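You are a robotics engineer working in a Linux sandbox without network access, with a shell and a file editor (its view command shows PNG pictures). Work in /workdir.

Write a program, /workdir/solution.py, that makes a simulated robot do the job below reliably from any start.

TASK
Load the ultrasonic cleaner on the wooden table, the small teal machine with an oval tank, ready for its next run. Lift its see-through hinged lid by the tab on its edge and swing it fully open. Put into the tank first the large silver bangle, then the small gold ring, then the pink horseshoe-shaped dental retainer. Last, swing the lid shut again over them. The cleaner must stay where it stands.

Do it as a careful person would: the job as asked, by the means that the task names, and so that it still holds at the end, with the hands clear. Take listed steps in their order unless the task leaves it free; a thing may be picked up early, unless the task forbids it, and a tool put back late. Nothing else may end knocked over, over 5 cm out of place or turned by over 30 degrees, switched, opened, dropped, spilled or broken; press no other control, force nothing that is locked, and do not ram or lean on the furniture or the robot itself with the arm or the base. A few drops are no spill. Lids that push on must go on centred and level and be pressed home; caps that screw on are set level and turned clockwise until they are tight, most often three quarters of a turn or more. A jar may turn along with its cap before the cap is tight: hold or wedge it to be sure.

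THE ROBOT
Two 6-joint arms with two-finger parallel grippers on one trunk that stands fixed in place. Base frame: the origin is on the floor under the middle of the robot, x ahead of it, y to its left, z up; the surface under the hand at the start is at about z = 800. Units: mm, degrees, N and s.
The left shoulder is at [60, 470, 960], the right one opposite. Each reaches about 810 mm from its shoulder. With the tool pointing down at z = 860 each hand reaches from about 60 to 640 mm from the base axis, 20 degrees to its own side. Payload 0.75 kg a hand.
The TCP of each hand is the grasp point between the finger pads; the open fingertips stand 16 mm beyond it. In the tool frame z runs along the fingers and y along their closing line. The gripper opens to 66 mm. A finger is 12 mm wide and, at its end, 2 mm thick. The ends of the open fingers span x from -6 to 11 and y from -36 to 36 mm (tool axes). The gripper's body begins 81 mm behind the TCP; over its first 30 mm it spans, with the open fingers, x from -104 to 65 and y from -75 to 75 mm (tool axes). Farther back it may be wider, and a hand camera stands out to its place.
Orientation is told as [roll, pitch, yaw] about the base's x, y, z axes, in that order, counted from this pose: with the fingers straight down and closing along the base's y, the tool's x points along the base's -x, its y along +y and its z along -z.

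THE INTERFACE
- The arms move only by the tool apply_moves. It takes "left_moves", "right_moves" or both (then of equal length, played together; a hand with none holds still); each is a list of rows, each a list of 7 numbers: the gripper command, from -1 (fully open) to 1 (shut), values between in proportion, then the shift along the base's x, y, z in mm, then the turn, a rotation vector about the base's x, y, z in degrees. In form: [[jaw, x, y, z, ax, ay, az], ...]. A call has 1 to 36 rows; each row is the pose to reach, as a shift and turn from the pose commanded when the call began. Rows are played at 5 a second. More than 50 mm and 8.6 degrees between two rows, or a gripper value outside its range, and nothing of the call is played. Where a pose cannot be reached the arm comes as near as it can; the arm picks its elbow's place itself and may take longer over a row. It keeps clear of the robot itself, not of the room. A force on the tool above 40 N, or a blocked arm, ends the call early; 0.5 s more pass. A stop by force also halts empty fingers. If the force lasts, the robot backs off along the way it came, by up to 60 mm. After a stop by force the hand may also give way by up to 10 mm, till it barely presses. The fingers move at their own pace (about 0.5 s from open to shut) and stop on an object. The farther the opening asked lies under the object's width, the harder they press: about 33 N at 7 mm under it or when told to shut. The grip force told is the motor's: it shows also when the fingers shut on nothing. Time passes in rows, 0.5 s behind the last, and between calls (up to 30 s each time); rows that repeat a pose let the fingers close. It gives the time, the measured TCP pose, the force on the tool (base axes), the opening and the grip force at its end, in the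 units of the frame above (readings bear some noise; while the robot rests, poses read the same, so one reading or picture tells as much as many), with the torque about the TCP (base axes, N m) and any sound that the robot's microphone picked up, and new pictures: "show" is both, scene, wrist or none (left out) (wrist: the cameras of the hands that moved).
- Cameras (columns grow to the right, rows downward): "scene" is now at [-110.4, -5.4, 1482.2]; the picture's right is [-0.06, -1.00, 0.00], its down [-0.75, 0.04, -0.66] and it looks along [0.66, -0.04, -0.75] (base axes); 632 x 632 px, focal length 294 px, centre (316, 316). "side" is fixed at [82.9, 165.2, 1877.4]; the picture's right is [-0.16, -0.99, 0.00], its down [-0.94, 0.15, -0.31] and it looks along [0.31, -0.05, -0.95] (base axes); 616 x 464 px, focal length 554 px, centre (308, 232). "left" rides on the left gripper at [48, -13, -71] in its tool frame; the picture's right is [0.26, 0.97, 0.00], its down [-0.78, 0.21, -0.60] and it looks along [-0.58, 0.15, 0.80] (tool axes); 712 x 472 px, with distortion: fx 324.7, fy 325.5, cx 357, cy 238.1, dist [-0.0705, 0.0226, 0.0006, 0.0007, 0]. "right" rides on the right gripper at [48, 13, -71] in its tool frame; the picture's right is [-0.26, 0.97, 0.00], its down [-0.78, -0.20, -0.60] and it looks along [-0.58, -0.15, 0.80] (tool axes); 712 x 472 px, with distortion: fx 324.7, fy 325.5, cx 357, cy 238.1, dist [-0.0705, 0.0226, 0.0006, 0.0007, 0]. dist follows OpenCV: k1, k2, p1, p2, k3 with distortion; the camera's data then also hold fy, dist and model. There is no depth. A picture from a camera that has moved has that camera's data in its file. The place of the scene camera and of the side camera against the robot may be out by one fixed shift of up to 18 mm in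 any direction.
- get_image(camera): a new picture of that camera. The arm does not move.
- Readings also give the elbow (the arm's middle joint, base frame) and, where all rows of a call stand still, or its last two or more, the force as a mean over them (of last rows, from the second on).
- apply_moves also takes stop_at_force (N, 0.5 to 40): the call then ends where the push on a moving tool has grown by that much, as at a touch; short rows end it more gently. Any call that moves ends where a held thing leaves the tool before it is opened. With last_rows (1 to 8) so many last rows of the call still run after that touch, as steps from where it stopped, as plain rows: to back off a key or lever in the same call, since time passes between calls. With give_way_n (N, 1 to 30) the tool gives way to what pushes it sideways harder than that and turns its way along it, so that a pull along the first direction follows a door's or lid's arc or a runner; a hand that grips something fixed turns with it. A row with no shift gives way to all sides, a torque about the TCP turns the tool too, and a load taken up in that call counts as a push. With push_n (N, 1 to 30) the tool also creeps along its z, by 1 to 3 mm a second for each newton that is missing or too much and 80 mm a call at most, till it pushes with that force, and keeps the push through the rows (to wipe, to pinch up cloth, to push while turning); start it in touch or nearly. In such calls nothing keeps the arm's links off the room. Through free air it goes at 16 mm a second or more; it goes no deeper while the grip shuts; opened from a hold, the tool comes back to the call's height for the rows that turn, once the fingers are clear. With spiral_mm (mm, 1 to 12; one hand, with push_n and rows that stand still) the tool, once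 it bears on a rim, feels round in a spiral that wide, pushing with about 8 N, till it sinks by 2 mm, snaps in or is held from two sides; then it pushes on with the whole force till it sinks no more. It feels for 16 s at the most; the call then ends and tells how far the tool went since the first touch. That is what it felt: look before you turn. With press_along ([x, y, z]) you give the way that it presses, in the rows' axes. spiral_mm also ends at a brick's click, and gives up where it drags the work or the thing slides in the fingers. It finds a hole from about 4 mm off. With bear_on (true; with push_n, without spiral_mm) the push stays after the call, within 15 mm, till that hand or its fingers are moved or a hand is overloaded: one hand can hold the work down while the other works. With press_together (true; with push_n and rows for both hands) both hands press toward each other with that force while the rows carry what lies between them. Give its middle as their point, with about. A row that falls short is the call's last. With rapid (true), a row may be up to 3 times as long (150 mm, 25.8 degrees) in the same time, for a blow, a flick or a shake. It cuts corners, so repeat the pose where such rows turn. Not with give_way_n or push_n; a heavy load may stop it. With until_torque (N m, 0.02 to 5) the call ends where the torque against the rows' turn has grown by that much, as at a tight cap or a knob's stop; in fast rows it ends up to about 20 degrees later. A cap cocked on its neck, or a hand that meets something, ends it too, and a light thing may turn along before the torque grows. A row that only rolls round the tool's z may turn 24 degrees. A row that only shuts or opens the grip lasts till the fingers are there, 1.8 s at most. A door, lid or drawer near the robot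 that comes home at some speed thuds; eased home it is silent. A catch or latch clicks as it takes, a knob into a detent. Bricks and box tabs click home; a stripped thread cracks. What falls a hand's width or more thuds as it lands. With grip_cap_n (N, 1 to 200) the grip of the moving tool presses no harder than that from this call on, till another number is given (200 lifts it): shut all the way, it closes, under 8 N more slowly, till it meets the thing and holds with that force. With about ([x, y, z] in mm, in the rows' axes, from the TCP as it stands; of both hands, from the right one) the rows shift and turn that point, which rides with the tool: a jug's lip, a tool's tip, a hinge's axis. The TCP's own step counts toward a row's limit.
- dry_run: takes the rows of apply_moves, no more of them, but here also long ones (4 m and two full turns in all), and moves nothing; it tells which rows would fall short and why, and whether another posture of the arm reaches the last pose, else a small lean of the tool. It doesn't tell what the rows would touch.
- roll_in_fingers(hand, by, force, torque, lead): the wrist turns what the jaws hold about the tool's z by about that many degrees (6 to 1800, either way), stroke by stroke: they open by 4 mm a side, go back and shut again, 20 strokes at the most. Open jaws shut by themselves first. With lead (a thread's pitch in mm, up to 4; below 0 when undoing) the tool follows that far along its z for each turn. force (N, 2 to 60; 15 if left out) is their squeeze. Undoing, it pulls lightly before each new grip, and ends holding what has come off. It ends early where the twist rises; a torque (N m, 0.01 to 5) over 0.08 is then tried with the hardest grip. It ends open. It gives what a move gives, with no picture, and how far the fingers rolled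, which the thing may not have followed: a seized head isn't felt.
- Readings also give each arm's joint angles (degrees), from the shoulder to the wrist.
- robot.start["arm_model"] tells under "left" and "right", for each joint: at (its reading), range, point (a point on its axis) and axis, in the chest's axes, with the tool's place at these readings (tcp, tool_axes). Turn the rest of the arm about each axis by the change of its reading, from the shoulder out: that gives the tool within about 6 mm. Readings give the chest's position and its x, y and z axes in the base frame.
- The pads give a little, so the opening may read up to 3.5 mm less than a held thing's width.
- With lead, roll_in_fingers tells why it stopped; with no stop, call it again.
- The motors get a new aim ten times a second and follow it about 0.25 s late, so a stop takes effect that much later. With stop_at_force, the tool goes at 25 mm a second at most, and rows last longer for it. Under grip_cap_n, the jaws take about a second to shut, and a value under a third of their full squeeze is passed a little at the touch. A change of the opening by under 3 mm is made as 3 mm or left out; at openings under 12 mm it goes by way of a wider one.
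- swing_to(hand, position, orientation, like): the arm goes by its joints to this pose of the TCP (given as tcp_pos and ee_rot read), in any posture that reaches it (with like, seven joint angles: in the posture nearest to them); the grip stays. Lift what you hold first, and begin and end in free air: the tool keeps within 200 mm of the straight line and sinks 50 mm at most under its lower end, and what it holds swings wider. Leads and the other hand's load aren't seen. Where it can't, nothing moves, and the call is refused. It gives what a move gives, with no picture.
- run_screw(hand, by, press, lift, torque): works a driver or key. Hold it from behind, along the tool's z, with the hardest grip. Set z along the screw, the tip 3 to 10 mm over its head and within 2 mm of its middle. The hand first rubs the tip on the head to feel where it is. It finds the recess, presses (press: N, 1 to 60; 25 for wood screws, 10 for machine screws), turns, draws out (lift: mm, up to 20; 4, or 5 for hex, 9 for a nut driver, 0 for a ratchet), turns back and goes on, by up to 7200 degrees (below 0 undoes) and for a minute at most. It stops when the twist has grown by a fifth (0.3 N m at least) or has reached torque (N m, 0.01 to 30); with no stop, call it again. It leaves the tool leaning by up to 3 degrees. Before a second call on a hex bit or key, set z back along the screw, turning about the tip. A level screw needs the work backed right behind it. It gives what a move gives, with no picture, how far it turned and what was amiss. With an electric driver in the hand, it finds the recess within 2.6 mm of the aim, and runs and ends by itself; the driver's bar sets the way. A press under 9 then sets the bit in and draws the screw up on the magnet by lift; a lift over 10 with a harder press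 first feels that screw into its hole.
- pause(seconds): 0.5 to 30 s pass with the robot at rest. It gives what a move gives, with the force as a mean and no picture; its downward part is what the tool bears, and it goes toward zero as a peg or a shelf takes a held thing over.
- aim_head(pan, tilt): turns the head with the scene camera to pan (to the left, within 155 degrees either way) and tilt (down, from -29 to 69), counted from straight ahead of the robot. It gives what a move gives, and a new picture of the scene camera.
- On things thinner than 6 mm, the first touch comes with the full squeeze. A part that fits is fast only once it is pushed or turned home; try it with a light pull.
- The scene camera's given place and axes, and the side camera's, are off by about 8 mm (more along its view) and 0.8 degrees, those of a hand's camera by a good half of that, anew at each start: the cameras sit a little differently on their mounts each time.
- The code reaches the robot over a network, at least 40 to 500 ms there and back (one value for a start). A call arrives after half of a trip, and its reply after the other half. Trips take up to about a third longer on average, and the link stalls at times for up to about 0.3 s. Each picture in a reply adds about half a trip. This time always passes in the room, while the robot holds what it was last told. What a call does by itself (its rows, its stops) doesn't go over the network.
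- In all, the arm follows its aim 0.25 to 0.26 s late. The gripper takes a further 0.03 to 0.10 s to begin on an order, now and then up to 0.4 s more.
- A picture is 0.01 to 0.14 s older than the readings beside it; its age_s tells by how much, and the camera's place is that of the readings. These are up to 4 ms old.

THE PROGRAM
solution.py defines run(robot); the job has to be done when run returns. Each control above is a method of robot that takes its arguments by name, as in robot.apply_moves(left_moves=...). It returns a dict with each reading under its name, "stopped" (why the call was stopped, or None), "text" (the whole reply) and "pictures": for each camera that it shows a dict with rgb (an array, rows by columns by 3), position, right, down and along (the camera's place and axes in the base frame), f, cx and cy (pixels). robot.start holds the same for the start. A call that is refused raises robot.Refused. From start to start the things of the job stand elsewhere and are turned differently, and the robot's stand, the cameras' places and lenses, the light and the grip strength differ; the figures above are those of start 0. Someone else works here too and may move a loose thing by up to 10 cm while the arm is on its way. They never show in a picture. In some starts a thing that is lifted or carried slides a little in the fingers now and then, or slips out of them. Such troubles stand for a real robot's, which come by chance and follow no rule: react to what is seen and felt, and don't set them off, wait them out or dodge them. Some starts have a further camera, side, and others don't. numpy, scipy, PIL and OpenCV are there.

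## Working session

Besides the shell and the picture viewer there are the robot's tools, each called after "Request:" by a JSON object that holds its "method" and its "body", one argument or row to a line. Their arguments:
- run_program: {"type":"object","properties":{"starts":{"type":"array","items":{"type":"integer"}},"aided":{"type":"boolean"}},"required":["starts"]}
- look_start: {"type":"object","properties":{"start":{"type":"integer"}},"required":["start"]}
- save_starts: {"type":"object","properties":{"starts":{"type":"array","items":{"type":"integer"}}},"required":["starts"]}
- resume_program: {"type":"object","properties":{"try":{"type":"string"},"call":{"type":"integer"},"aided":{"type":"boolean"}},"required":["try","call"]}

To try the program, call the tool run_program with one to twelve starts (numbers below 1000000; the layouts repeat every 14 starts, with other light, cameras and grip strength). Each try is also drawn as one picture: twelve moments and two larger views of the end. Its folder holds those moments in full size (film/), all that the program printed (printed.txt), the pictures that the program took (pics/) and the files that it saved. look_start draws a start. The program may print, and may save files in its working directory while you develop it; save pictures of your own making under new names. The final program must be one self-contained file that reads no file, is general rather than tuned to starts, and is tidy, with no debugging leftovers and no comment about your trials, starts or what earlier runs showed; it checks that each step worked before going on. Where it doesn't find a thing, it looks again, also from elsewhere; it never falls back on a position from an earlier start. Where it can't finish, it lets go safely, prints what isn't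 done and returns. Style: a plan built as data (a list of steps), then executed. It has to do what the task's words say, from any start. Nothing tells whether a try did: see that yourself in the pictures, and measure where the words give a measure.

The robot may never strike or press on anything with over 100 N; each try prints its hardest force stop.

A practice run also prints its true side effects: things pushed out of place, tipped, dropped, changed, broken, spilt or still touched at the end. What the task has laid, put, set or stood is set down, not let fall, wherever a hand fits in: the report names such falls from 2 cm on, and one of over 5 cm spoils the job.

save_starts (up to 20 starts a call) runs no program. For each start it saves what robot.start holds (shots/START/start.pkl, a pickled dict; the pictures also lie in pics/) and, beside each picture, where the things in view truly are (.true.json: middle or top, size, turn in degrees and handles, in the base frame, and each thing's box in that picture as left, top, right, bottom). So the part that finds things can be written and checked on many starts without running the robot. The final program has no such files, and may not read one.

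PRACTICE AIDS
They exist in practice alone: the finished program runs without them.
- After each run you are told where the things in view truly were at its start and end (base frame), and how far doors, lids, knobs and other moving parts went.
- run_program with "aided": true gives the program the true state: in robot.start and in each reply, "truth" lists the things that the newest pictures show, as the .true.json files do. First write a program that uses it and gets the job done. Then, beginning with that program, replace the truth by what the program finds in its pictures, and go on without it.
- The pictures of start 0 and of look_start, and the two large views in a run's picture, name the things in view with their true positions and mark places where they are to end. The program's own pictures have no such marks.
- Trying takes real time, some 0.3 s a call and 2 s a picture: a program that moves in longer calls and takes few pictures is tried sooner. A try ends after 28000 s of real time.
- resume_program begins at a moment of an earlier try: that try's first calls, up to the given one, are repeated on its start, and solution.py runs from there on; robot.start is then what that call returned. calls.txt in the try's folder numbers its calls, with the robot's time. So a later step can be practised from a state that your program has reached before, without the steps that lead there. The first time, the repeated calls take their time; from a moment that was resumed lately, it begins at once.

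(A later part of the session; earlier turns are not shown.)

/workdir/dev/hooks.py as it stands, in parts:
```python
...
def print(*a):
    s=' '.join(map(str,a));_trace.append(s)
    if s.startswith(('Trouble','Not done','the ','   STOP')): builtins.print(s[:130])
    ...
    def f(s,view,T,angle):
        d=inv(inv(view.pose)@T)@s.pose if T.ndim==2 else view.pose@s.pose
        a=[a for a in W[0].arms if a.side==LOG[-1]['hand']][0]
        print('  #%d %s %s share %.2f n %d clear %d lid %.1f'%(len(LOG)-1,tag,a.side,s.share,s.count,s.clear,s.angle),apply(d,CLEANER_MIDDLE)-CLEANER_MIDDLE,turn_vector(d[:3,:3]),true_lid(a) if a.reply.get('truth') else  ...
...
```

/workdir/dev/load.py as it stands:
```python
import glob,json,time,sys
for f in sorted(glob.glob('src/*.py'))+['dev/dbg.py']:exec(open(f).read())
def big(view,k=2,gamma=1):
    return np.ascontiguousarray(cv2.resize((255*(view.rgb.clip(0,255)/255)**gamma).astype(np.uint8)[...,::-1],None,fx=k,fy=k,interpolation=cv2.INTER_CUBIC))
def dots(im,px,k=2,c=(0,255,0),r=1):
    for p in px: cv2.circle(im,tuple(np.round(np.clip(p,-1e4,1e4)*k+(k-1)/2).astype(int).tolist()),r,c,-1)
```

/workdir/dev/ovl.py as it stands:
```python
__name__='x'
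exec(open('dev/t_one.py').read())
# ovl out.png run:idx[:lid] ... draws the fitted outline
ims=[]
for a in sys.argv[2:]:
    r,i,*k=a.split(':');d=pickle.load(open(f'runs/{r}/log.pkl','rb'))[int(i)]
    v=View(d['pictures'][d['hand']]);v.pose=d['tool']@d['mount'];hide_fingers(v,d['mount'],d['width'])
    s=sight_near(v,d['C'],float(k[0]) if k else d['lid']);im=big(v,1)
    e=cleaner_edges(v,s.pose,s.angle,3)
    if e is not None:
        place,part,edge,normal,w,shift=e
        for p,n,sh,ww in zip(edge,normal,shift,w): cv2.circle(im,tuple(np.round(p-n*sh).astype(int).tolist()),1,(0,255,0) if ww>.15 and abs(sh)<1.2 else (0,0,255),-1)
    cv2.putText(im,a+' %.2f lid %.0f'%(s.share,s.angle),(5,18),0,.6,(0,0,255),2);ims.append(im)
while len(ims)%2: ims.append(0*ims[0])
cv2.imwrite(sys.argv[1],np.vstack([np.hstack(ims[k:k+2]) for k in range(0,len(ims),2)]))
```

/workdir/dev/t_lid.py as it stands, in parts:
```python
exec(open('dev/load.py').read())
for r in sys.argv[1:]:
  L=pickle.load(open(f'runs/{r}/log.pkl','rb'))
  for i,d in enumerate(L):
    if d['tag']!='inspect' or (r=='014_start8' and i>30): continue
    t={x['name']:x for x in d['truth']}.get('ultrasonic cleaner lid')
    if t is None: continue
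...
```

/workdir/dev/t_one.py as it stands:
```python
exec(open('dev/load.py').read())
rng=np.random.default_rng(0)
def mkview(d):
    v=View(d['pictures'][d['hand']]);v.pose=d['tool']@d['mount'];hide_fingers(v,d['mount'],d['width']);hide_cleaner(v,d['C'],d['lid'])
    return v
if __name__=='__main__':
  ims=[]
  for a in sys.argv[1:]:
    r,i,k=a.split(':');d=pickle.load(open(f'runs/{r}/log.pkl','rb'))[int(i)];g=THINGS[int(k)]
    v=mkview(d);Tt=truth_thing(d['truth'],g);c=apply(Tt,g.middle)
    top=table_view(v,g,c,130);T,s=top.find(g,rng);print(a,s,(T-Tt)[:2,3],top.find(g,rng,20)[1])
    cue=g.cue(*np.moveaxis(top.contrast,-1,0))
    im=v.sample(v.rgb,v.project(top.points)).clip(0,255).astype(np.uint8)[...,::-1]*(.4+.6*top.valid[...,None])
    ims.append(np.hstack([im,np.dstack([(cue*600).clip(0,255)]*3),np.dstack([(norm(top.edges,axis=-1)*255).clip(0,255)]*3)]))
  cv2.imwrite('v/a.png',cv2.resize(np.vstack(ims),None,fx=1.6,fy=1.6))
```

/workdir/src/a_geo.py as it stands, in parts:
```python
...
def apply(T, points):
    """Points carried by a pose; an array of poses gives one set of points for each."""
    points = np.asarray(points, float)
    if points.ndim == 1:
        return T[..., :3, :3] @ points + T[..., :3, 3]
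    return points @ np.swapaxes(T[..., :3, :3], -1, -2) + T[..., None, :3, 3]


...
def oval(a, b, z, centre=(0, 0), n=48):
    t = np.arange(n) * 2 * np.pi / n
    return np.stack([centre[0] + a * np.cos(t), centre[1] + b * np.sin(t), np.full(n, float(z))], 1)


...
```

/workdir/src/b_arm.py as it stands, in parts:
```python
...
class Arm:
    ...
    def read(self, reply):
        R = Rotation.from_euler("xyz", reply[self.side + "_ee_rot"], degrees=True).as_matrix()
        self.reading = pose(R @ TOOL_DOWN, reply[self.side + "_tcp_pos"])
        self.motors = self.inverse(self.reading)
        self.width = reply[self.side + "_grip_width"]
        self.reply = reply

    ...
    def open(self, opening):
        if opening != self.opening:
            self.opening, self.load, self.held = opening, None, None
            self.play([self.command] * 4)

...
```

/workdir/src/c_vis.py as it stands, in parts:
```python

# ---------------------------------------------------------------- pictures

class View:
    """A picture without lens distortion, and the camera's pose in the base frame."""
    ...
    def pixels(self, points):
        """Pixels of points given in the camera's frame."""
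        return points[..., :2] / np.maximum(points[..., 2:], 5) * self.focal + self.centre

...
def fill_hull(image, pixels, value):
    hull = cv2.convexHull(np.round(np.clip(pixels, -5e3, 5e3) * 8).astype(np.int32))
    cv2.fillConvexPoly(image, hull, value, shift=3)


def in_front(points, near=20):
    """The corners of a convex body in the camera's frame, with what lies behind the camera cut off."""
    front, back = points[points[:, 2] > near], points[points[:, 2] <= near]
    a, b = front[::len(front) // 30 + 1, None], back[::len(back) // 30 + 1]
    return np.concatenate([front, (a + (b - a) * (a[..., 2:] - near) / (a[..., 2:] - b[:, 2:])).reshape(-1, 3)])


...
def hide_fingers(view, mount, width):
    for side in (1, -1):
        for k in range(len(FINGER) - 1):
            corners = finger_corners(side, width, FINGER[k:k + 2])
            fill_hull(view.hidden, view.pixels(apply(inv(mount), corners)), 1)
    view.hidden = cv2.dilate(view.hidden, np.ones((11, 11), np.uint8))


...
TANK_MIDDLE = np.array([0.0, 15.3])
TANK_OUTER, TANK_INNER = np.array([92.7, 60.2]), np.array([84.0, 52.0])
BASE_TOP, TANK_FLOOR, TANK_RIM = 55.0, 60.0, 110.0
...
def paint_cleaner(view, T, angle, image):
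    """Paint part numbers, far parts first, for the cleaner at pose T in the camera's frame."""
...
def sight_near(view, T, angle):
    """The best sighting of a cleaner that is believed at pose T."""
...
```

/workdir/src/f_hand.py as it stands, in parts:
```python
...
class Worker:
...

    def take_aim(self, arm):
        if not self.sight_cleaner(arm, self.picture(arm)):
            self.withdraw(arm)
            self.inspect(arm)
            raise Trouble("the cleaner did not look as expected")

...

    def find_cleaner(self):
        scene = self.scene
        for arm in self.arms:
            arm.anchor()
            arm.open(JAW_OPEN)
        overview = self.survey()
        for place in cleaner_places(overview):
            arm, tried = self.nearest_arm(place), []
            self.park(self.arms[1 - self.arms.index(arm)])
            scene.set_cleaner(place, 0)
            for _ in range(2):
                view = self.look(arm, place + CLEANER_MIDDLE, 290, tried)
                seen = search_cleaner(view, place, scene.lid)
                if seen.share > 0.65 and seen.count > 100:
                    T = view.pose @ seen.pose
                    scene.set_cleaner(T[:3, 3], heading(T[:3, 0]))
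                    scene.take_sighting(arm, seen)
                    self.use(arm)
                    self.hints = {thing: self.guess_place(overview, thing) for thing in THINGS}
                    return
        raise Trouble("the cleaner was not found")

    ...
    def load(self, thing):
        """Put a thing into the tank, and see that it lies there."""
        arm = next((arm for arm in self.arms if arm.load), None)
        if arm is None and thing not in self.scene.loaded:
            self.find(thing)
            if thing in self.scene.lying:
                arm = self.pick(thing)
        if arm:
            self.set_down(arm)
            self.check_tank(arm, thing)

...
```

```bash
cd /workdir && cat runs/014_start8/trace.txt | cut -c1-200 | head -120; cat runs/014_start4/trace.txt | cut -c1-200
```

```text
  mount 0.98 [-0.5  0.6  5.1]
  #0 search left share 0.81 n 284 clear 1 lid -0.1 [501.3  19.1 798.9] [-0.7 -4.1 88.1] (-0.0, [486.0, 19.0, 855.0], 88.0, 0)
  #1 near left share 0.84 n 251 clear 1 lid -0.1 [-1.6  1.5  0.6] [-0.6  0.  -0.4] (-0.0, [486.0, 19.0, 855.0], 88.0, 0)
  #2 near left share 0.87 n 321 clear 1 lid 0.1 [-2.3  1.8  3.2] [-0.1  0.2 -0.8] (-0.0, [486.0, 19.0, 855.0], 88.0, 0)
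  inspected: lid 0.0 +- 0.0 [482.1  13.  799.9] 87.1
  #2 find silver bangle reach 340 score 0.73 at [ 502.3 -145.3  800. ] yaw 0 ('err', array([9.3, 3.7]))
  #2 find gold ring reach 340 score 0.72 at [ 590.4 -226.   800. ] yaw 0 ('err', array([6.4, 5. ]))
  #2 find dental retainer reach 340 score 0.44 at [374.9 183.1 800. ] yaw -11 ('err', array([10.3, -5. ]))
Done: find the cleaner
t=36 stroke left 0->100 [-32.2 -58.4   1.    5.4] cost 95
  #3 near left share 0.75 n 237 clear 1 lid -1.2 [-0.1  3.1 -0.2] [-0.2 -0.3 -0.4] (-0.0, [486.0, 19.0, 855.0], 88.0, 0)
  #4 near left share 0.82 n 274 clear 1 lid -2.3 [-0.7  0.6 -0. ] [-0.6 -0.6  0. ] (-0.0, [486.0, 19.0, 855.0], 88.0, 0)
  grip 31.7
  carried to 100.0 width 31.5 pinch [ -0.4 -57.2 113.8] miss [ 3.5 -0.2 -0.5]
  #5 near left share 0.64 n 243 clear 0 lid 102.0 [-3.6  6.6 -3.5] [0.6 0.  2.4] (100.0, [476.0, 16.0, 855.0], 89.0, 0)
  #5 search left share 0.64 n 245 clear 0 lid 101.9 [468.8   8.9 796.4] [ 1.2 -0.2 89.6] (100.0, [476.0, 16.0, 855.0], 89.0, 0)
  #5 ANYHOW left share 0.63 n 255 clear 0 lid 100.6 [-3.5  6.8 -3.6] [0.5 0.1 2. ] (100.0, [476.0, 16.0, 855.0], 89.0, 0)
  #6 near left share 0.69 n 233 clear 0 lid 95.2 [-1.3  8.  -2.8] [ 0.2 -0.3  1.8] (100.0, [476.0, 16.0, 855.0], 89.0, 0)
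  inspected: lid 100.0 +- 0.4 [476.3  12.9 800.1] 88.2
Done: swing the lid fully open
  mount 0.93 [ 0.3 -1.4 -9.5]
  #7 near right share 0.63 n 199 clear 0 lid 102.5 [-2.9 -5.2 -9.3] [-0.7  0.2 -0.1] (100.0, [476.0, 16.0, 855.0], 89.0, 0)
  #7 search right share 0.60 n 214 clear 0 lid 100.9 [482.2   9.5 792. ] [-0.2  1.4 86.5] (100.0, [476.0, 16.0, 855.0], 89.0, 0)
  #7 ANYHOW right share 0.57 n 231 clear 0 lid 91.1 [-3.  -5.7 -9.9] [-0.4 -0.  -0.1] (100.0, [476.0, 16.0, 855.0], 89.0, 0)
  #8 near right share 0.62 n 239 clear 0 lid 101.2 [ 0.4 -7.7 -2.9] [-0.5  0.8 -1.3] (100.0, [476.0, 16.0, 855.0], 89.0, 0)
  #8 search right share 0.68 n 259 clear 0 lid 101.2 [484.3  12.7 797.5] [-0.8  0.5 86.3] (100.0, [476.0, 16.0, 855.0], 89.0, 0)
  #8 ANYHOW right share 0.68 n 259 clear 0 lid 101.2 [ 1.1 -8.2 -2.6] [-0.   1.5 -1.9] (100.0, [476.0, 16.0, 855.0], 89.0, 0)
  #9 near right share 0.63 n 212 clear 0 lid 102.4 [-1.8 -4.5 -5.6] [ 0.7  1.7 -0.3] (100.0, [476.0, 16.0, 855.0], 89.0, 0)
  #9 search right share 0.65 n 208 clear 0 lid 101.3 [480.5  10.2 794.5] [-0.6  1.8 87.3] (100.0, [476.0, 16.0, 855.0], 89.0, 0)
  #9 ANYHOW right share 0.68 n 227 clear 0 lid 100.9 [-1.7 -4.4 -5.8] [ 0.7  1.8 -0.7] (100.0, [476.0, 16.0, 855.0], 89.0, 0)
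  #10 near right share 0.76 n 303 clear 1 lid 101.8 [ 1.4 -2.8 -7.2] [ 0.6  1.5 -0.8] (100.0, [476.0, 16.0, 855.0], 89.0, 0)
  #11 near right share 0.71 n 213 clear 0 lid 101.5 [ 0.1  0.6 -2.6] [0.3 0.8 0.6] (100.0, [476.0, 16.0, 855.0], 89.0, 0)
  #11 search right share 0.71 n 213 clear 0 lid 101.6 [478.7  15.3 798.3] [-0.1  0.4 89. ] (100.0, [476.0, 16.0, 855.0], 89.0, 0)
  #11 ANYHOW right share 0.70 n 217 clear 0 lid 90.6 [ 0.4  0.5 -2.6] [0.4 1.2 0.5] (100.0, [476.0, 16.0, 855.0], 89.0, 0)
Trouble: the cleaner and its lid were not seen clearly
  #12 near right share 0.64 n 235 clear 0 lid 100.1 [-2.  -2.8  1. ] [-0.4  1.3 -2. ] (100.0, [476.0, 16.0, 855.0], 89.0, 0)
  #12 search right share 0.62 n 228 clear 0 lid 99.7 [483.5  19.2 796.9] [-2.8  0.3 86.2] (100.0, [476.0, 16.0, 855.0], 89.0, 0)
  #12 ANYHOW right share 0.64 n 235 clear 0 lid 100.1 [-2.  -2.8  1. ] [-0.4  1.3 -2. ] (100.0, [476.0, 16.0, 855.0], 89.0, 0)
  #13 near right share 0.79 n 256 clear 0 lid 101.1 [-1.6 -1.3 -1.8] [-0.1  0.5  0.1] (100.0, [476.0, 16.0, 855.0], 89.0, 0)
  #13 search right share 0.80 n 257 clear 0 lid 101.2 [480.5  13.6 799.1] [-0.3 -0.  88.5] (100.0, [476.0, 16.0, 855.0], 89.0, 0)
  #13 ANYHOW right share 0.80 n 257 clear 0 lid 101.2 [-1.5 -1.3 -1.8] [-0.1  0.7  0. ] (100.0, [476.0, 16.0, 855.0], 89.0, 0)
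  #14 near right share 0.67 n 276 clear 0 lid 101.0 [ 0.6 -2.6  1.9] [-0.   0.5 -0.6] (100.0, [476.0, 16.0, 855.0], 89.0, 0)
  #15 near right share 0.74 n 245 clear 1 lid -3.1 [-1.5  0.6  1.1] [0.5 0.9 0.1] (100.0, [476.0, 16.0, 855.0], 89.0, 0)
  inspected: lid 0.0 +- 0.5 [480.6  17.4 800.7] 88.8
  #16 find silver bangle reach 200 score 0.67 at [ 498.8 -148.1  800. ] yaw 0 ('err', array([5.8, 0.9]))
t=198 pick silver bangle right tilt 7 cost 3 + 221 dark 100
  #17 find silver bangle reach 130 score 0.71 at [ 496.6 -148.3  800. ] yaw 0 ('err', array([3.6, 0.7]))
  #18 find silver bangle reach 60 score 0.55 at [ 497.8 -149.7  800. ] yaw 0 ('err', array([ 4.8, -0.7]))
  touched [ 0.  -0.5  0.2]
  #19 find silver bangle reach 60 score 0.48 at [ 497.  -150.8  800. ] yaw 0 ('err', array([ 4. , -1.8]))
  grip 7.4
t=228 set [-26.5  20.1  69.8] width 7.4
  #20 near right share 0.90 n 132 clear 1 lid -1.9 [ 0.   0.2 -2.9] [-0.6  0.5 -0.2] (100.0, [476.0, 16.0, 855.0], 89.0, 0)
  #21 near right share 0.90 n 92 clear 1 lid -0.3 [ 0.1 -0.4  1.2] [-0.2  0.8 -0.4] (100.0, [476.0, 16.0, 855.0], 89.0, 0)
   STOP stopped in row 10 (right hand): the force on the tool passed its limit at 40 N (the readings are from after the stop); the commanded pose is now the measured one time_s: 247.7 left_tcp_pos: [3
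   reach left inf [ -1.8  -5.3 -41.3]
Trouble: the silver bangle did not get down into the tank
t=252 set [-23.7  21.8  73.2] width 7.4
  #22 near right share 0.65 n 124 clear 0 lid -1.8 [ 0.  -2.  -0.3] [-0.7  1.1 -0.4] (97.3, [476.0, 16.0, 855.0], 89.0, 0)
  #23 near right share 0.50 n 135 clear 0 lid -3.4 [-0.  -0.   1.9] [-0.3  0.6 -0.3] (97.3, [476.0, 16.0, 855.0], 89.0, 0)
  #24 near right share 0.74 n 161 clear 1 lid -3.4 [ 1.6 -1.7  4.2] [ 0.5 -0.5  0. ] (97.3, [476.0, 16.0, 855.0], 89.0, 0)
  inspected: lid 0.0 +- 0.4 [480.8  17.9 799.7] 89.1
Trouble: the cleaner did not look as expected
t=280 set [-15.1  24.4  73. ] width 7.4
  #25 near right share 0.60 n 138 clear 0 lid -1.3 [-0.9  1.1  0.2] [-0.3  0.7 -0.3] (97.3, [476.0, 16.0, 855.0], 89.0, 0)
  #26 near right share 0.55 n 159 clear 0 lid -7.6 [-0.6  0.6  4.2] [-0.1 -0.3 -0.1] (97.6, [476.0, 16.0, 855.0], 89.0, 0)
  release width 7.4
  #27 near right share 0.55 n 121 clear 0 lid -2.8 [-1.1 -0.3 -4.2] [-0.2  0.   0.1] (100.0, [476.0, 16.0, 855.0], 89.0, 0)
  #27 find silver bangle reach 95 score 0.80 at [454.6   5.5 859.8] yaw 89 ('err', array([1.6, 1.5]))
Done: put the silver bangle into the tank
  #28 find gold ring reach 200 score 0.68 at [ 586.3 -227.6  800. ] yaw 0 ('err', array([2.3, 3.4]))
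t=309 pick gold ring right tilt 2 cost 3 + 268 dark 0
  #29 find gold ring reach 130 score 0.93 at [ 585.1 -228.6  800. ] yaw 0 ('err', array([1.1, 2.4]))
  #30 find gold ring reach 60 score 0.91 at [ 585.2 -229.6  800. ] yaw 0 ('err', array([1.2, 1.4]))
  touched [ 0.2 -0.6  0.5]
  #31 find gold ring reach 60 score 0.89 at [ 586.  -230.8  800. ] yaw 0 ('err', array([2. , 0.2]))
  grip 22.1
t=337 set [-7.6 18.8 71.5] width 22.1
  #32 near right share 0.66 n 134 clear 0 lid -3.0 [ 1.5 -1.2  0.9] [ 0.3 -0.7 -0.3] (100.0, [476.0, 16.0, 855.0], 89.0, 0)
   STOP stopped in row 6 (right hand): the force on the tool passed its limit at 40 N (the readings are from after the stop); the commanded pose is now the measured one time_s: 349.8 left_tcp_pos: [31
   reach left inf [ -0.   -2.3 -41.9]
Trouble: the right hand did not get to its place
t=351 set [-47.1 -10.8  69.8] width 21.6
   STOP stopped in row 5 (right hand): the force on the tool passed its limit at 42 N (the readings are from after the stop); the commanded pose is now the measured one time_s: 356.8 left_tcp_pos: [31
Trouble: the right arm was stopped on its way
t=358 set [-21.3  11.6  72.2] width 21.6
  #33 near right share 0.17 n 32 clear 0 lid -0.1 [55.2  7.  13.5] [  4.  -19.7  -2. ] (44.9, [386.0, 32.0, 855.0], 127.0, 0)
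  #34 near right share 0.18 n 47 clear 0 lid -0.2 [-18.5  54.6 -23.9] [12.6  5.7  3.8] (44.9, [386.0, 32.0, 855.0], 127.0, 0)
  #34 search right share 0.57 n 120 clear 0 lid -0.9 [385.5  23.5 804.8] [  4.7  -8.8 127.5] (44.9, [386.0, 32.0, 855.0], 127.0, 0)
  #34 ANYHOW right share 0.57 n 120 clear 0 lid -0.9 [ 4.6 94.1  5. ] [-2.7 -7.4 38.7] (44.9, [386.0, 32.0, 855.0], 127.0, 0)
   STOP stopped in row 8 (right hand): the held thing left the tool; the commanded pose is now the measured one time_s: 379.8 left_tcp_pos: [312.0, 479.4, 1166.4] left_ee_rot: [3.0, -6.7, -0.1] left_w
Trouble: the right arm was stopped on its way
the gold ring slipped out of the fingers
  #35 find gold ring reach 200 score 0.90 at [ 483.2 -154.4  800. ] yaw 0 ('err', array([-1.8,  1.6]))
t=389 pick gold ring right tilt 10 cost 8 + 253 dark 206
  #36 find gold ring reach 130 score 0.93 at [ 486.2 -155.6  800. ] yaw 0 ('err', array([1.2, 0.4]))
  #37 find gold ring reach 60 score 0.91 at [ 487.2 -157.2  800. ] yaw 0 ('err', array([ 2.2, -1.2]))
  touched [0.6 0.6 0.3]
  #38 find gold ring reach 60 score 0.90 at [ 487.3 -157.2  800. ] yaw 0 ('err', array([ 2.3, -1.2]))
  grip 22.3
t=418 set [-26.5  23.7  71.5] width 22.1
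  #39 near right share 0.12 n 16 clear 0 lid 1.6 [-0.9 -2.4  2.4] [ 0.1 -0.3  0. ] (46.9, [386.0, 32.0, 855.0], 127.0, 0)
  #40 near right share 0.20 n 54 clear 0 lid -1.6 [ -1.5  67.8 -26.5] [12.8  4.   5.5] (47.4, [386.0, 32.0, 855.0], 127.0, 0)
  #40 search right share 0.39 n 97 clear 0 lid -0.8 [391.1  20.4 796.6] [ 10.5  -8.1 126.9] (47.4, [386.0, 32.0, 855.0], 127.0, 0)
  #40 ANYHOW right share 0.39 n 97 clear 0 lid -0.8 [ 1.5 88.4 -3. ] [  1.1 -10.4  38.2] (47.4, [386.0, 32.0, 855.0], 127.0, 0)
  #41 near right share 0.14 n 40 clear 0 lid -2.0 [ -7.5  60.8 -16.8] [11.4 -3.6  8. ] (47.4, [386.0, 32.0, 855.0], 127.0, 0)
  #41 search right share 0.47 n 128 clear 0 lid 1.2 [384.2  26.  800.7] [  3.9  -6.6 126.7] (47.4, [386.0, 32.0, 855.0], 127.0, 0)
  #41 ANYHOW right share 0.47 n 128 clear 0 lid 1.2 [ 7.1 95.5  1.1] [-1.9 -5.7 37.9] (47.4, [386.0, 32.0, 855.0], 127.0, 0)
  #42 near right share 0.11 n 31 clear 0 lid -0.1 [  4.2  59.  -19.6] [16.9  0.5 -3.9] (47.4, [386.0, 32.0, 855.0], 127.0, 0)
  #42 search right share 0.44 n 125 clear 0 lid 3.4 [381.6  31.5 806.7] [  4.3  -2.4 127.6] (47.4, [386.0, 32.0, 855.0], 127.0, 0)
  #42 ANYHOW right share 0.44 n 125 clear 0 lid 3.4 [12.5 98.2  7. ] [ 0.8 -3.5 38.7] (47.4, [386.0, 32.0, 855.0], 127.0, 0)
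  #43 near right share 0.12 n 31 clear 0 lid 2.6 [ 36.  -23.5  31.5] [-9.5 -7.8 -6.5] (47.4, [386.0, 32.0, 855.0], 127.0, 0)
  #43 search right share 0.55 n 96 clear 0 lid 4.0 [396.7  30.3 822.5] [ 16.2   5.9 128.6] (47.4, [386.0, 32.0, 855.0], 127.0, 0)
  #43 ANYHOW right share 0.55 n 96 clear 0 lid 4.0 [11.6 83.2 23. ] [12.5 -5.5 40.1] (47.4, [386.0, 32.0, 855.0], 127.0, 0)
Trouble: the cleaner and its lid were not seen clearly
t=479 set [-26.5  23.7  71.5] width 22.1
  #44 near right share 0.13 n 18 clear 0 lid 1.4 [-0.2 -0.6  2.4] [ 0.  -0.2 -0.1] (44.4, [385.0, 31.0, 857.0], 127.0, 1)
  #45 near right share 0.09 n 19 clear 0 lid 0.6 [-17.1  50.3 -39.9] [12.4 -1.9  1.8] (44.7, [385.0, 29.0, 855.0], 126.0, 0)
  #45 search right share 0.28 n 79 clear 0 lid -1.4 [393.8  20.  795.5] [  1.1  -8.2 118.7] (44.7, [385.0, 29.0, 855.0], 126.0, 0)
  #45 ANYHOW right share 0.28 n 79 clear 0 lid -1.4 [ 1.1 85.7 -4.1] [-4.5 -5.2 29.8] (44.7, [385.0, 29.0, 855.0], 126.0, 0)
  mount 0.98 [-1.8 -0.1  2. ]
  #0 search left share 0.85 n 305 clear 1 lid 0.1 [369.7  82.3 797.3] [ 2.2 -1.  56.7] (-0.0, [369.0, 79.0, 855.0], 63.0, 0)
  #1 near left share 0.86 n 239 clear 1 lid -0.3 [4.6 1.3 0.4] [ 0.4 -0.1  0.1] (-0.0, [369.0, 79.0, 855.0], 63.0, 0)
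  #2 near left share 0.91 n 289 clear 1 lid 0.3 [ 0.9  0.5 -1.2] [-0.2 -0.1 -0.3] (-0.0, [369.0, 79.0, 855.0], 63.0, 0)
  inspected: lid 0.0 +- 0.0 [373.4  85.  800.1] 61.3
  #2 find silver bangle reach 340 score 0.63 at [ 307.4 -151.4  800. ] yaw 0 ('err', array([-25.6,   6.6]))
  #2 find gold ring reach 340 score 0.70 at [516.9 -29.6 800. ] yaw 0 ('err', array([-31.1,   6.4]))
  #2 find dental retainer reach 340 score 0.55 at [370.4 284.7 800. ] yaw -29 ('err', array([-27.4,  -1.2]))
Done: find the cleaner
t=27 stroke left 0->100 [ -4.5 -55.2  -0.7   0.1] cost 10
  #3 near left share 0.78 n 300 clear 1 lid 0.1 [ 0.5 -0.7  3.7] [0.1 0.1 0.1] (-0.0, [369.0, 79.0, 855.0], 63.0, 0)
  #4 near left share 0.71 n 289 clear 1 lid 0.3 [-0.3  0.4 -0.8] [-0.1  0.2 -0. ] (-0.0, [369.0, 79.0, 855.0], 63.0, 0)
  grip 31.6
  carried to 100.0 width 31.6 pinch [ -0.3 -54.5 113.4] miss [ 0.6 -0.9  0.1]
  #5 near left share 0.83 n 240 clear 0 lid 98.4 [-0.8  1.6 -1.8] [ 0.  -0.2 -0.5] (99.7, [367.0, 80.0, 855.0], 62.0, 0)
  #5 search left share 0.83 n 241 clear 0 lid 98.4 [375.1  79.5 798.4] [ 0.8 -0.3 61.4] (99.7, [367.0, 80.0, 855.0], 62.0, 0)
  #5 ANYHOW left share 0.84 n 242 clear 0 lid 98.5 [-0.8  1.6 -1.8] [ 0.  -0.2 -0.5] (99.7, [367.0, 80.0, 855.0], 62.0, 0)
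  #6 near left share 0.72 n 235 clear 0 lid 99.2 [-2.1  2.4 -2.2] [ 0.  -0.1 -0.5] (99.7, [367.0, 80.0, 855.0], 62.0, 0)
  #6 search left share 0.78 n 254 clear 0 lid 101.5 [373.6  79.1 798.2] [ 0.5 -0.3 61.4] (99.7, [367.0, 80.0, 855.0], 62.0, 0)
  #6 ANYHOW left share 0.78 n 254 clear 0 lid 101.5 [-1.8  2.7 -2. ] [-0.2  0.  -0.5] (99.7, [367.0, 80.0, 855.0], 62.0, 0)
  #7 near left share 0.64 n 274 clear 0 lid 99.7 [ 0.5  1.8 -3.4] [-0.   0.2 -0.4] (99.7, [367.0, 80.0, 855.0], 62.0, 0)
  #7 search left share 0.66 n 268 clear 0 lid 101.8 [374.9  80.  796.9] [ 1.7 -2.  62.9] (99.7, [367.0, 80.0, 855.0], 62.0, 0)
  #7 ANYHOW left share 0.66 n 268 clear 0 lid 101.8 [-0.4  1.9 -3.3] [-0. -2.  1.] (99.7, [367.0, 80.0, 855.0], 62.0, 0)
  #8 near left share 0.68 n 287 clear 0 lid 100.6 [ 1.3  1.5 -1.2] [ 0.1 -0.1 -0.8] (99.7, [367.0, 80.0, 855.0], 62.0, 0)
  #8 search left share 0.69 n 288 clear 0 lid 100.6 [376.1  81.3 799. ] [ 0.8 -0.2 61.1] (99.7, [367.0, 80.0, 855.0], 62.0, 0)
  #8 ANYHOW left share 0.74 n 271 clear 0 lid 89.4 [ 1.3  1.6 -1.3] [-0.  -0.1 -0.7] (99.7, [367.0, 80.0, 855.0], 62.0, 0)
Trouble: the cleaner and its lid were not seen clearly
Done: swing the lid fully open
  mount 0.88 [ 1.4  1.8 -2.9]
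  #9 near right share 0.75 n 208 clear 0 lid 99.0 [7.5 5.7 3.5] [-1.6 -1.1 -0.8] (99.7, [367.0, 80.0, 855.0], 62.0, 0)
  mount 1.00 [ 0.8  1.8 -2.7]
  #10 near right share 0.85 n 266 clear 0 lid 98.6 [-3.9  3.6 -3.2] [0.4 1.  0.1] (99.7, [367.0, 80.0, 855.0], 62.0, 0)
  #10 search right share 0.84 n 264 clear 0 lid 98.6 [370.5  79.  797.4] [ 0.4  0.3 59.4] (99.7, [367.0, 80.0, 855.0], 62.0, 0)
  #10 ANYHOW right share 0.85 n 266 clear 0 lid 98.6 [-3.9  3.6 -3.2] [0.4 1.  0.1] (99.7, [367.0, 80.0, 855.0], 62.0, 0)
  #11 near right share 0.85 n 359 clear 1 lid 101.6 [2.8 4.4 1.9] [-0.3 -1.2  0.2] (99.7, [367.0, 80.0, 855.0], 62.0, 0)
  inspected: lid 100.0 +- 0.4 [375.3  81.  800.5] 60.1
  #12 find silver bangle reach 200 score 0.80 at [ 338.2 -163.7  800. ] yaw 0 ('err', array([ 5.2, -5.7]))
t=154 pick silver bangle right tilt 19 cost 8 + 34 dark 205
  #13 find silver bangle reach 130 score 0.59 at [ 336.8 -162.1  800. ] yaw 0 ('err', array([ 3.8, -4.1]))
  #14 find silver bangle reach 60 score 0.53 at [ 336.5 -160.6  800. ] yaw 0 ('err', array([ 3.5, -2.6]))
  touched [-0.4 -1.3 -0.2]
  #15 find silver bangle reach 60 score 0.52 at [ 335.5 -158.9  800. ] yaw 0 ('err', array([ 2.5, -0.9]))
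  grip 7.0
t=184 set [26.4 22.4 66.1] width 6.7
  #16 near right share 0.73 n 216 clear 1 lid 100.4 [-5.2  2.3 -5.1] [-0.5  0.3 -0.1] (99.7, [367.0, 80.0, 855.0], 62.0, 0)
  #17 near right share 0.82 n 214 clear 1 lid 100.0 [-0.9  0.1  0.6] [-0.2 -0.1 -0.1] (99.7, [367.0, 80.0, 855.0], 62.0, 0)
  release width 6.7
  #18 near right share 0.85 n 263 clear 1 lid 99.5 [-0.4  0.   0.2] [-0.3  0.4  0.2] (99.7, [367.0, 80.0, 855.0], 62.0, 0)
  #18 find silver bangle reach 95 score 0.66 at [363.1 110.9 860. ] yaw 61 ('err', array([ 4.1, -4.1]))
Done: put the silver bangle into the tank
  #19 find gold ring reach 200 score 0.75 at [550.1 -42.8 800. ] yaw 0 ('err', array([ 2.1, -6.8]))
t=214 pick gold ring right tilt 25 cost 20 + 49 dark 0
  #20 find gold ring reach 130 score 0.93 at [549.1 -42.  800. ] yaw 0 ('err', array([ 1.1, -6. ]))
  #21 find gold ring reach 60 score 0.93 at [549.2 -42.  800. ] yaw 0 ('err', array([ 1.2, -6. ]))
  touched [-1.4 -1.  -0.5]
  #22 find gold ring reach 60 score 0.92 at [549.3 -42.2 800. ] yaw 0 ('err', array([ 1.3, -6.2]))
  grip 21.5
t=246 set [29.  22.2 67.2] width 21.5
  #23 near right share 0.83 n 214 clear 1 lid 99.0 [-0.2 -0.3 -0.8] [-0.3 -0.7 -0.4] (99.7, [367.0, 80.0, 855.0], 62.0, 0)
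  #24 near right share 0.86 n 198 clear 1 lid 96.5 [0.2 0.3 0.4] [-0.1  0.1 -0.1] (99.7, [367.0, 80.0, 855.0], 62.0, 0)
  release width 21.5
  #25 near right share 0.86 n 228 clear 1 lid 98.7 [-0.2  0.3 -0.4] [-0.2 -0.2 -0.1] (99.7, [367.0, 80.0, 855.0], 62.0, 0)
  #25 find gold ring reach 95 score 0.89 at [367.2 110.7 859.5] yaw 60 ('err', array([ 3.2, -3.3]))
Done: put the gold ring into the tank
  #26 find dental retainer reach 200 score 0.66 at [398.9 280.  800. ] yaw -32 ('err', array([ 1.2, -5.8]))
t=282 pick dental retainer left tilt 1 cost 0 + 28 dark 606
  #27 find dental retainer reach 130 score 0.69 at [400.3 280.8 800. ] yaw -34 ('err', array([ 2.6, -5.1]))
  #28 find dental retainer reach 60 score 0.58 at [399.4 283.  800. ] yaw -42 ('err', array([ 1.6, -2.8]))
  touched [ 0.2  0.9 -0.2]
  #29 find dental retainer reach 60 score 0.54 at [400.4 283.6 800. ] yaw -42 ('err', array([ 2.6, -2.3]))
  grip 10.1
t=315 set [-27.9   1.6  68.1] width 10.1
  #30 near left share 0.89 n 163 clear 0 lid 99.6 [-1.2 -1.2 -1. ] [-0.5 -0.4 -0.1] (99.7, [367.0, 80.0, 855.0], 62.0, 0)
  #31 near left share 0.99 n 98 clear 0 lid 99.6 [ 0.2 -0.2  0.9] [-0.5  0.1 -0.3] (99.7, [367.0, 80.0, 855.0], 62.0, 0)
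  release width 10.1
  #32 near left share 0.97 n 179 clear 0 lid 99.6 [-0.3  0.4 -0.8] [-0.3 -0.3  0.3] (99.7, [367.0, 80.0, 855.0], 62.0, 0)
  #32 find dental retainer reach 95 score 0.71 at [352.2  70.5 859.4] yaw -174 ('err', array([ 1.3, -2.4]))
Done: put the dental retainer into the tank
t=338 stroke left 100->0 [-64.6  -5.    0.6  -0. ] cost 14
  #33 near left share 0.68 n 237 clear 1 lid 96.9 [ 3.2  2.  -1.6] [-1.4 -0.8  0.4] (99.7, [367.0, 80.0, 855.0], 62.0, 0)
  #34 near left share 0.66 n 251 clear 0 lid 97.0 [0.1 0.6 1. ] [-1.4 -0.1  0.1] (99.7, [367.0, 80.0, 855.0], 62.0, 0)
  grip 31.3
  carried to 0.2 width 31.3 pinch [ -0.2 -53.2 112.5] miss [-1.  -0.3 -0. ]
  #35 near left share 0.84 n 261 clear 1 lid -0.3 [-0.5 -0.7  1.1] [0.4 0.2 0.3] (0.1, [367.0, 80.0, 855.0], 62.0, 0)
  inspected: lid 0.0 +- 0.5 [371.1  76.5 800. ] 61.2
Done: swing the lid shut
Done: take the hands clear
t=406
```

```bash
cd /workdir && OMP_NUM_THREADS=1 python3 dev/ovl.py v/a.png 014_start8:5 014_start8:8 014_start8:15:0 014_start8:2 014_start4:5 014_start4:35
```

```text
(no output)
```

View /workdir/v/a.png

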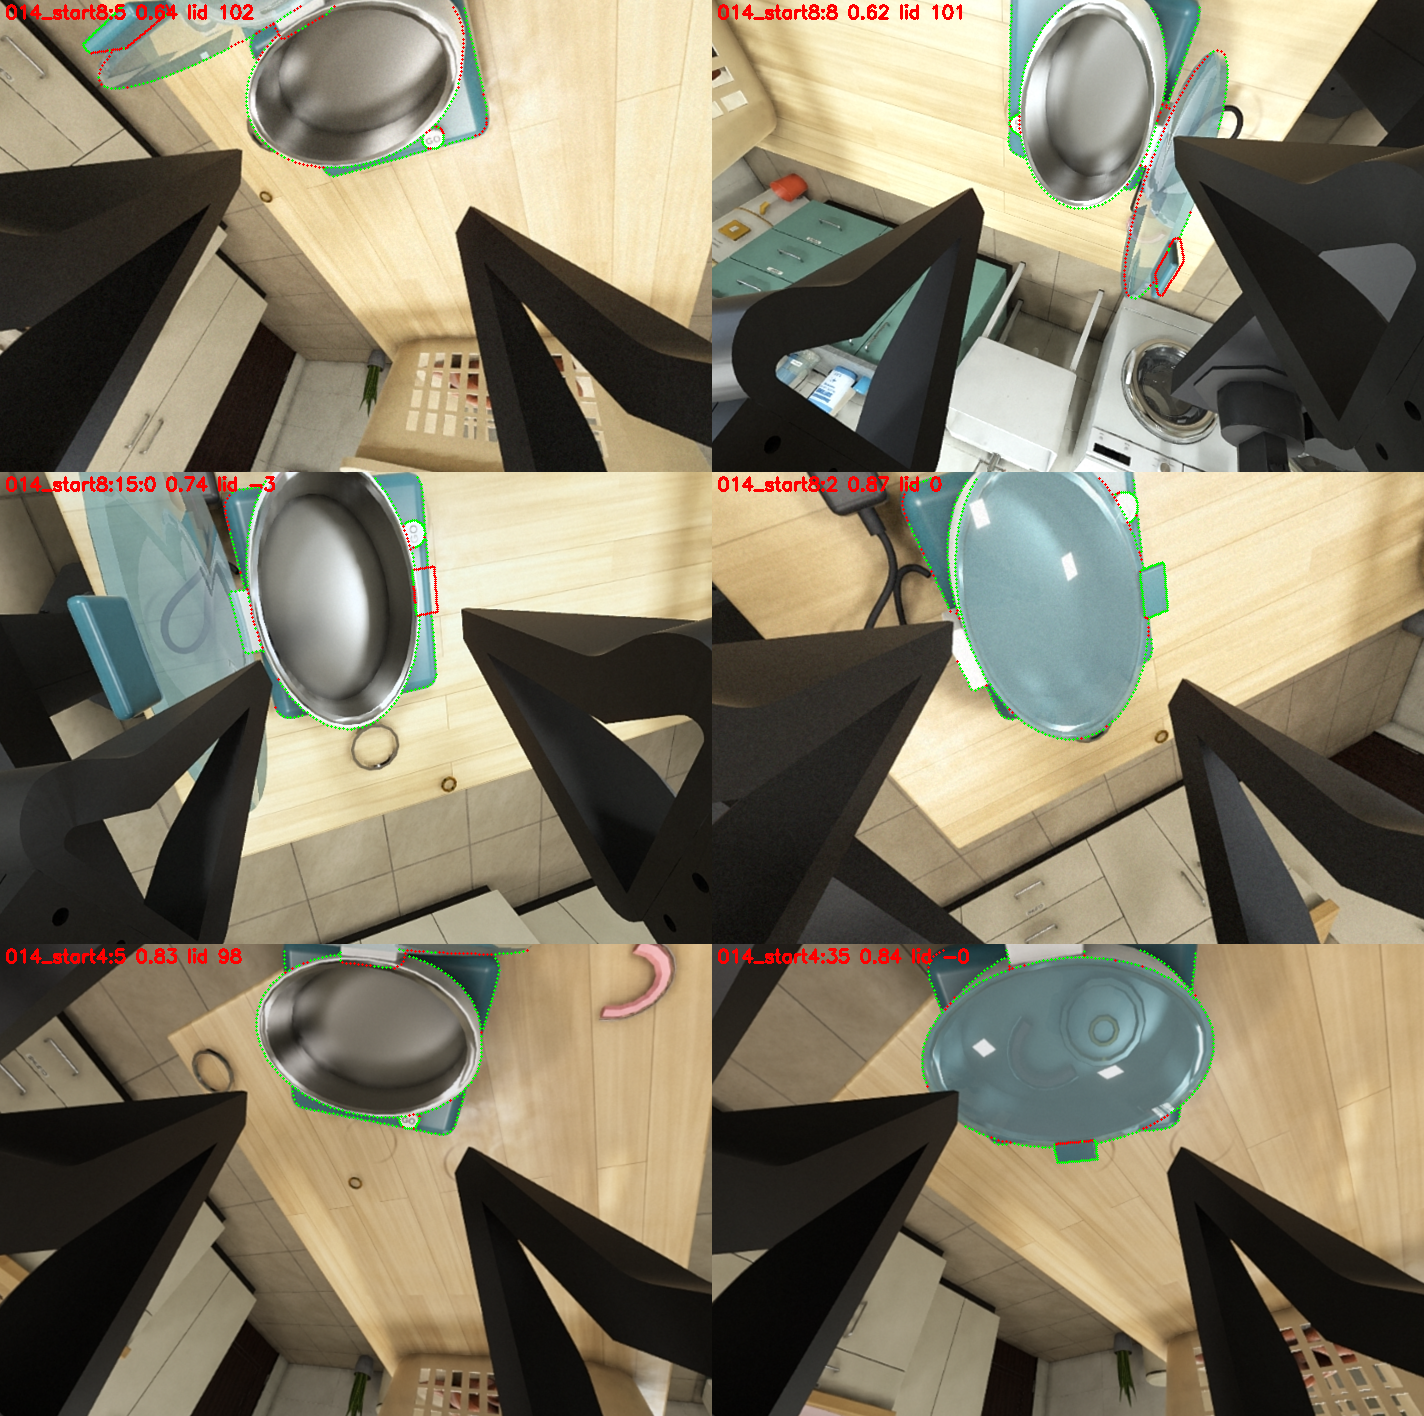

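```bash
cd /workdir && cat > dev/t_tint.py <<'EOF'
exec(open('dev/load.py').read())
for r in sys.argv[1:]:
  L=pickle.load(open(f'runs/{r}/log.pkl','rb'));out={}
  for i,d in enumerate(L):
    if d['tag'] not in('inspect','take_aim','check_tank','find_cleaner') or (r=='014_start8' and i>31) or d.get('truth') is None: continue
    t={x['name']:x for x in d['truth']}.get('ultrasonic cleaner lid')
    if t is None or d['tag']=='find_cleaner': continue
    v=View(d['pictures'][d['hand']]);v.pose=d['tool']@d['mount'];hide_fingers(v,d['mount'],d['width'])
    s=sight_near(v,d['C'],t['now'])
    labels=np.zeros(v.light.shape,np.uint8);names,bodies,bl=paint_cleaner(v,s.pose,s.angle,labels)
    m=np.zeros(v.light.shape,np.uint8);fill_hull(m,v.pixels(in_front(apply(s.pose,oval(*TANK_INNER,TANK_RIM,TANK_MIDDLE)))),1)
    ok=v.hidden==0
    def med(k):
        k=cv2.erode((k&ok).astype(np.uint8),np.ones((3,3),np.uint8))>0
        return np.median(v.blue[k]) if k.sum()>100 else np.nan
    lid=labels==names.index('lid')+1 if 'lid' in names else 0*ok>0
    dark=(v.hidden>0)&(v.light<90)
    out.setdefault(d['hand'][0]+str(int(t['now']>50)),[]).append((med(labels==1),med((m>0)&lid),med((m>0)&~lid),np.median(v.blue[dark]),np.median(v.light[m>0])))
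  for k,a in sorted(out.items()):
    a=np.array(a);f=lambda x:'%5.2f..%5.2f'%(np.nanmin(x),np.nanmax(x)) if np.isfinite(x).any() else ' '*12
    print(r,k,len(a),'base',f(a[:,0]),'covered',f(a[:,1]),'bare',f(a[:,2]),'fingers',f(a[:,3]),'| cov-base',f(a[:,1]-a[:,0]),'bare-base',f(a[:,2]-a[:,0]))
EOF
OMP_NUM_THREADS=1 python3 dev/t_tint.py 013_start0 013_start6 014_start1 014_start3 014_start4 014_start5 014_start7 014_start8 2>&1 | grep -v Warn
```

```text
  return _methods._mean(a, axis=axis, dtype=dtype,
  ret = ret.dtype.type(ret / rcount)
013_start0 l1 5 base  0.37.. 0.45 covered              bare -0.09..-0.00 fingers -0.12..-0.08 | cov-base              bare-base -0.54..-0.37
013_start0 r0 5 base  0.33.. 0.42 covered  0.26.. 0.27 bare  0.56.. 0.57 fingers -0.10..-0.06 | cov-base -0.15..-0.06 bare-base  0.15.. 0.15
013_start0 r1 9 base  0.34.. 0.48 covered              bare -0.07.. 0.00 fingers -0.10..-0.02 | cov-base              bare-base -0.54..-0.34
013_start6 l0 6 base  0.28.. 0.39 covered  0.24.. 0.28 bare -0.05..-0.05 fingers -0.07..-0.06 | cov-base -0.13.. 0.00 bare-base -0.39..-0.39
013_start6 l1 8 base  0.28.. 0.46 covered -0.15..-0.02 bare -0.02..-0.00 fingers -0.06..-0.01 | cov-base -0.45..-0.30 bare-base -0.48..-0.30
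013_start6 r0 3 base  0.32.. 0.33 covered  0.16.. 0.23 bare -0.04..-0.04 fingers -0.06..-0.05 | cov-base -0.16..-0.10 bare-base -0.37..-0.36
013_start6 r1 8 base  0.18.. 0.35 covered              bare -0.06..-0.04 fingers -0.11..-0.03 | cov-base              bare-base -0.40..-0.23
014_start1 l1 5 base  0.43.. 0.45 covered              bare -0.05.. 0.00 fingers -0.03..-0.01 | cov-base              bare-base -0.50..-0.43
014_start1 r0 5 base  0.43.. 0.51 covered  0.33.. 0.34 bare  0.25.. 0.33 fingers -0.02.. 0.01 | cov-base -0.18..-0.10 bare-base -0.22..-0.17
014_start1 r1 9 base  0.41.. 0.48 covered              bare  0.01.. 0.04 fingers -0.02.. 0.07 | cov-base              bare-base -0.46..-0.38
014_start3 l0 5 base  0.14.. 0.27 covered  0.15.. 0.16 bare              fingers -0.21..-0.16 | cov-base -0.12.. 0.01 bare-base             
014_start3 l1 6 base  0.23.. 0.36 covered              bare -0.16..-0.08 fingers -0.21..-0.15 | cov-base              bare-base -0.48..-0.39
014_start3 r1 8 base  0.05.. 0.14 covered              bare -0.33..-0.31 fingers -0.36..-0.30 | cov-base              bare-base -0.46..-0.36
014_start4 l0 5 base  0.28.. 0.33 covered  0.13.. 0.20 bare              fingers -0.18..-0.12 | cov-base -0.19..-0.09 bare-base             
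014_start4 l1 9 base  0.21.. 0.30 covered  0.11.. 0.11 bare -0.13.. 0.32 fingers -0.11..-0.08 | cov-base -0.15..-0.14 bare-base -0.43.. 0.07
014_start4 r1 9 base -0.01.. 0.33 covered              bare -0.16..-0.14 fingers -0.14..-0.09 | cov-base              bare-base -0.48..-0.15
014_start5 l1 7 base  0.25.. 0.40 covered              bare -0.20..-0.12 fingers -0.15..-0.11 | cov-base              bare-base -0.58..-0.39
014_start5 r0 5 base  0.26.. 0.34 covered  0.17.. 0.17 bare  0.20.. 0.20 fingers -0.17..-0.12 | cov-base -0.17..-0.09 bare-base -0.13..-0.13
014_start5 r1 9 base  0.24.. 0.32 covered              bare -0.18..-0.14 fingers -0.18..-0.11 | cov-base              bare-base -0.50..-0.39
014_start7 l0 5 base  0.32.. 0.39 covered  0.25.. 0.26 bare              fingers -0.12..-0.09 | cov-base -0.14..-0.06 bare-base             
014_start7 l1 6 base  0.35.. 0.41 covered              bare -0.02..-0.00 fingers -0.09..-0.06 | cov-base              bare-base -0.43..-0.38
014_start7 r1 10 base  0.03.. 0.56 covered              bare -0.03..-0.00 fingers -0.09..-0.02 | cov-base              bare-base -0.59..-0.06
014_start8 l0 4 base  0.31.. 0.36 covered  0.19.. 0.20 bare              fingers -0.19..-0.12 | cov-base -0.17..-0.10 bare-base             
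014_start8 l1 2 base  0.23.. 0.32 covered              bare -0.13..-0.10 fingers -0.14..-0.14 | cov-base              bare-base -0.42..-0.36
014_start8 r1 17 base  0.20.. 0.39 covered              bare -0.06.. 0.01 fingers -0.10..-0.01 | cov-base              bare-base -0.42..-0.25
```

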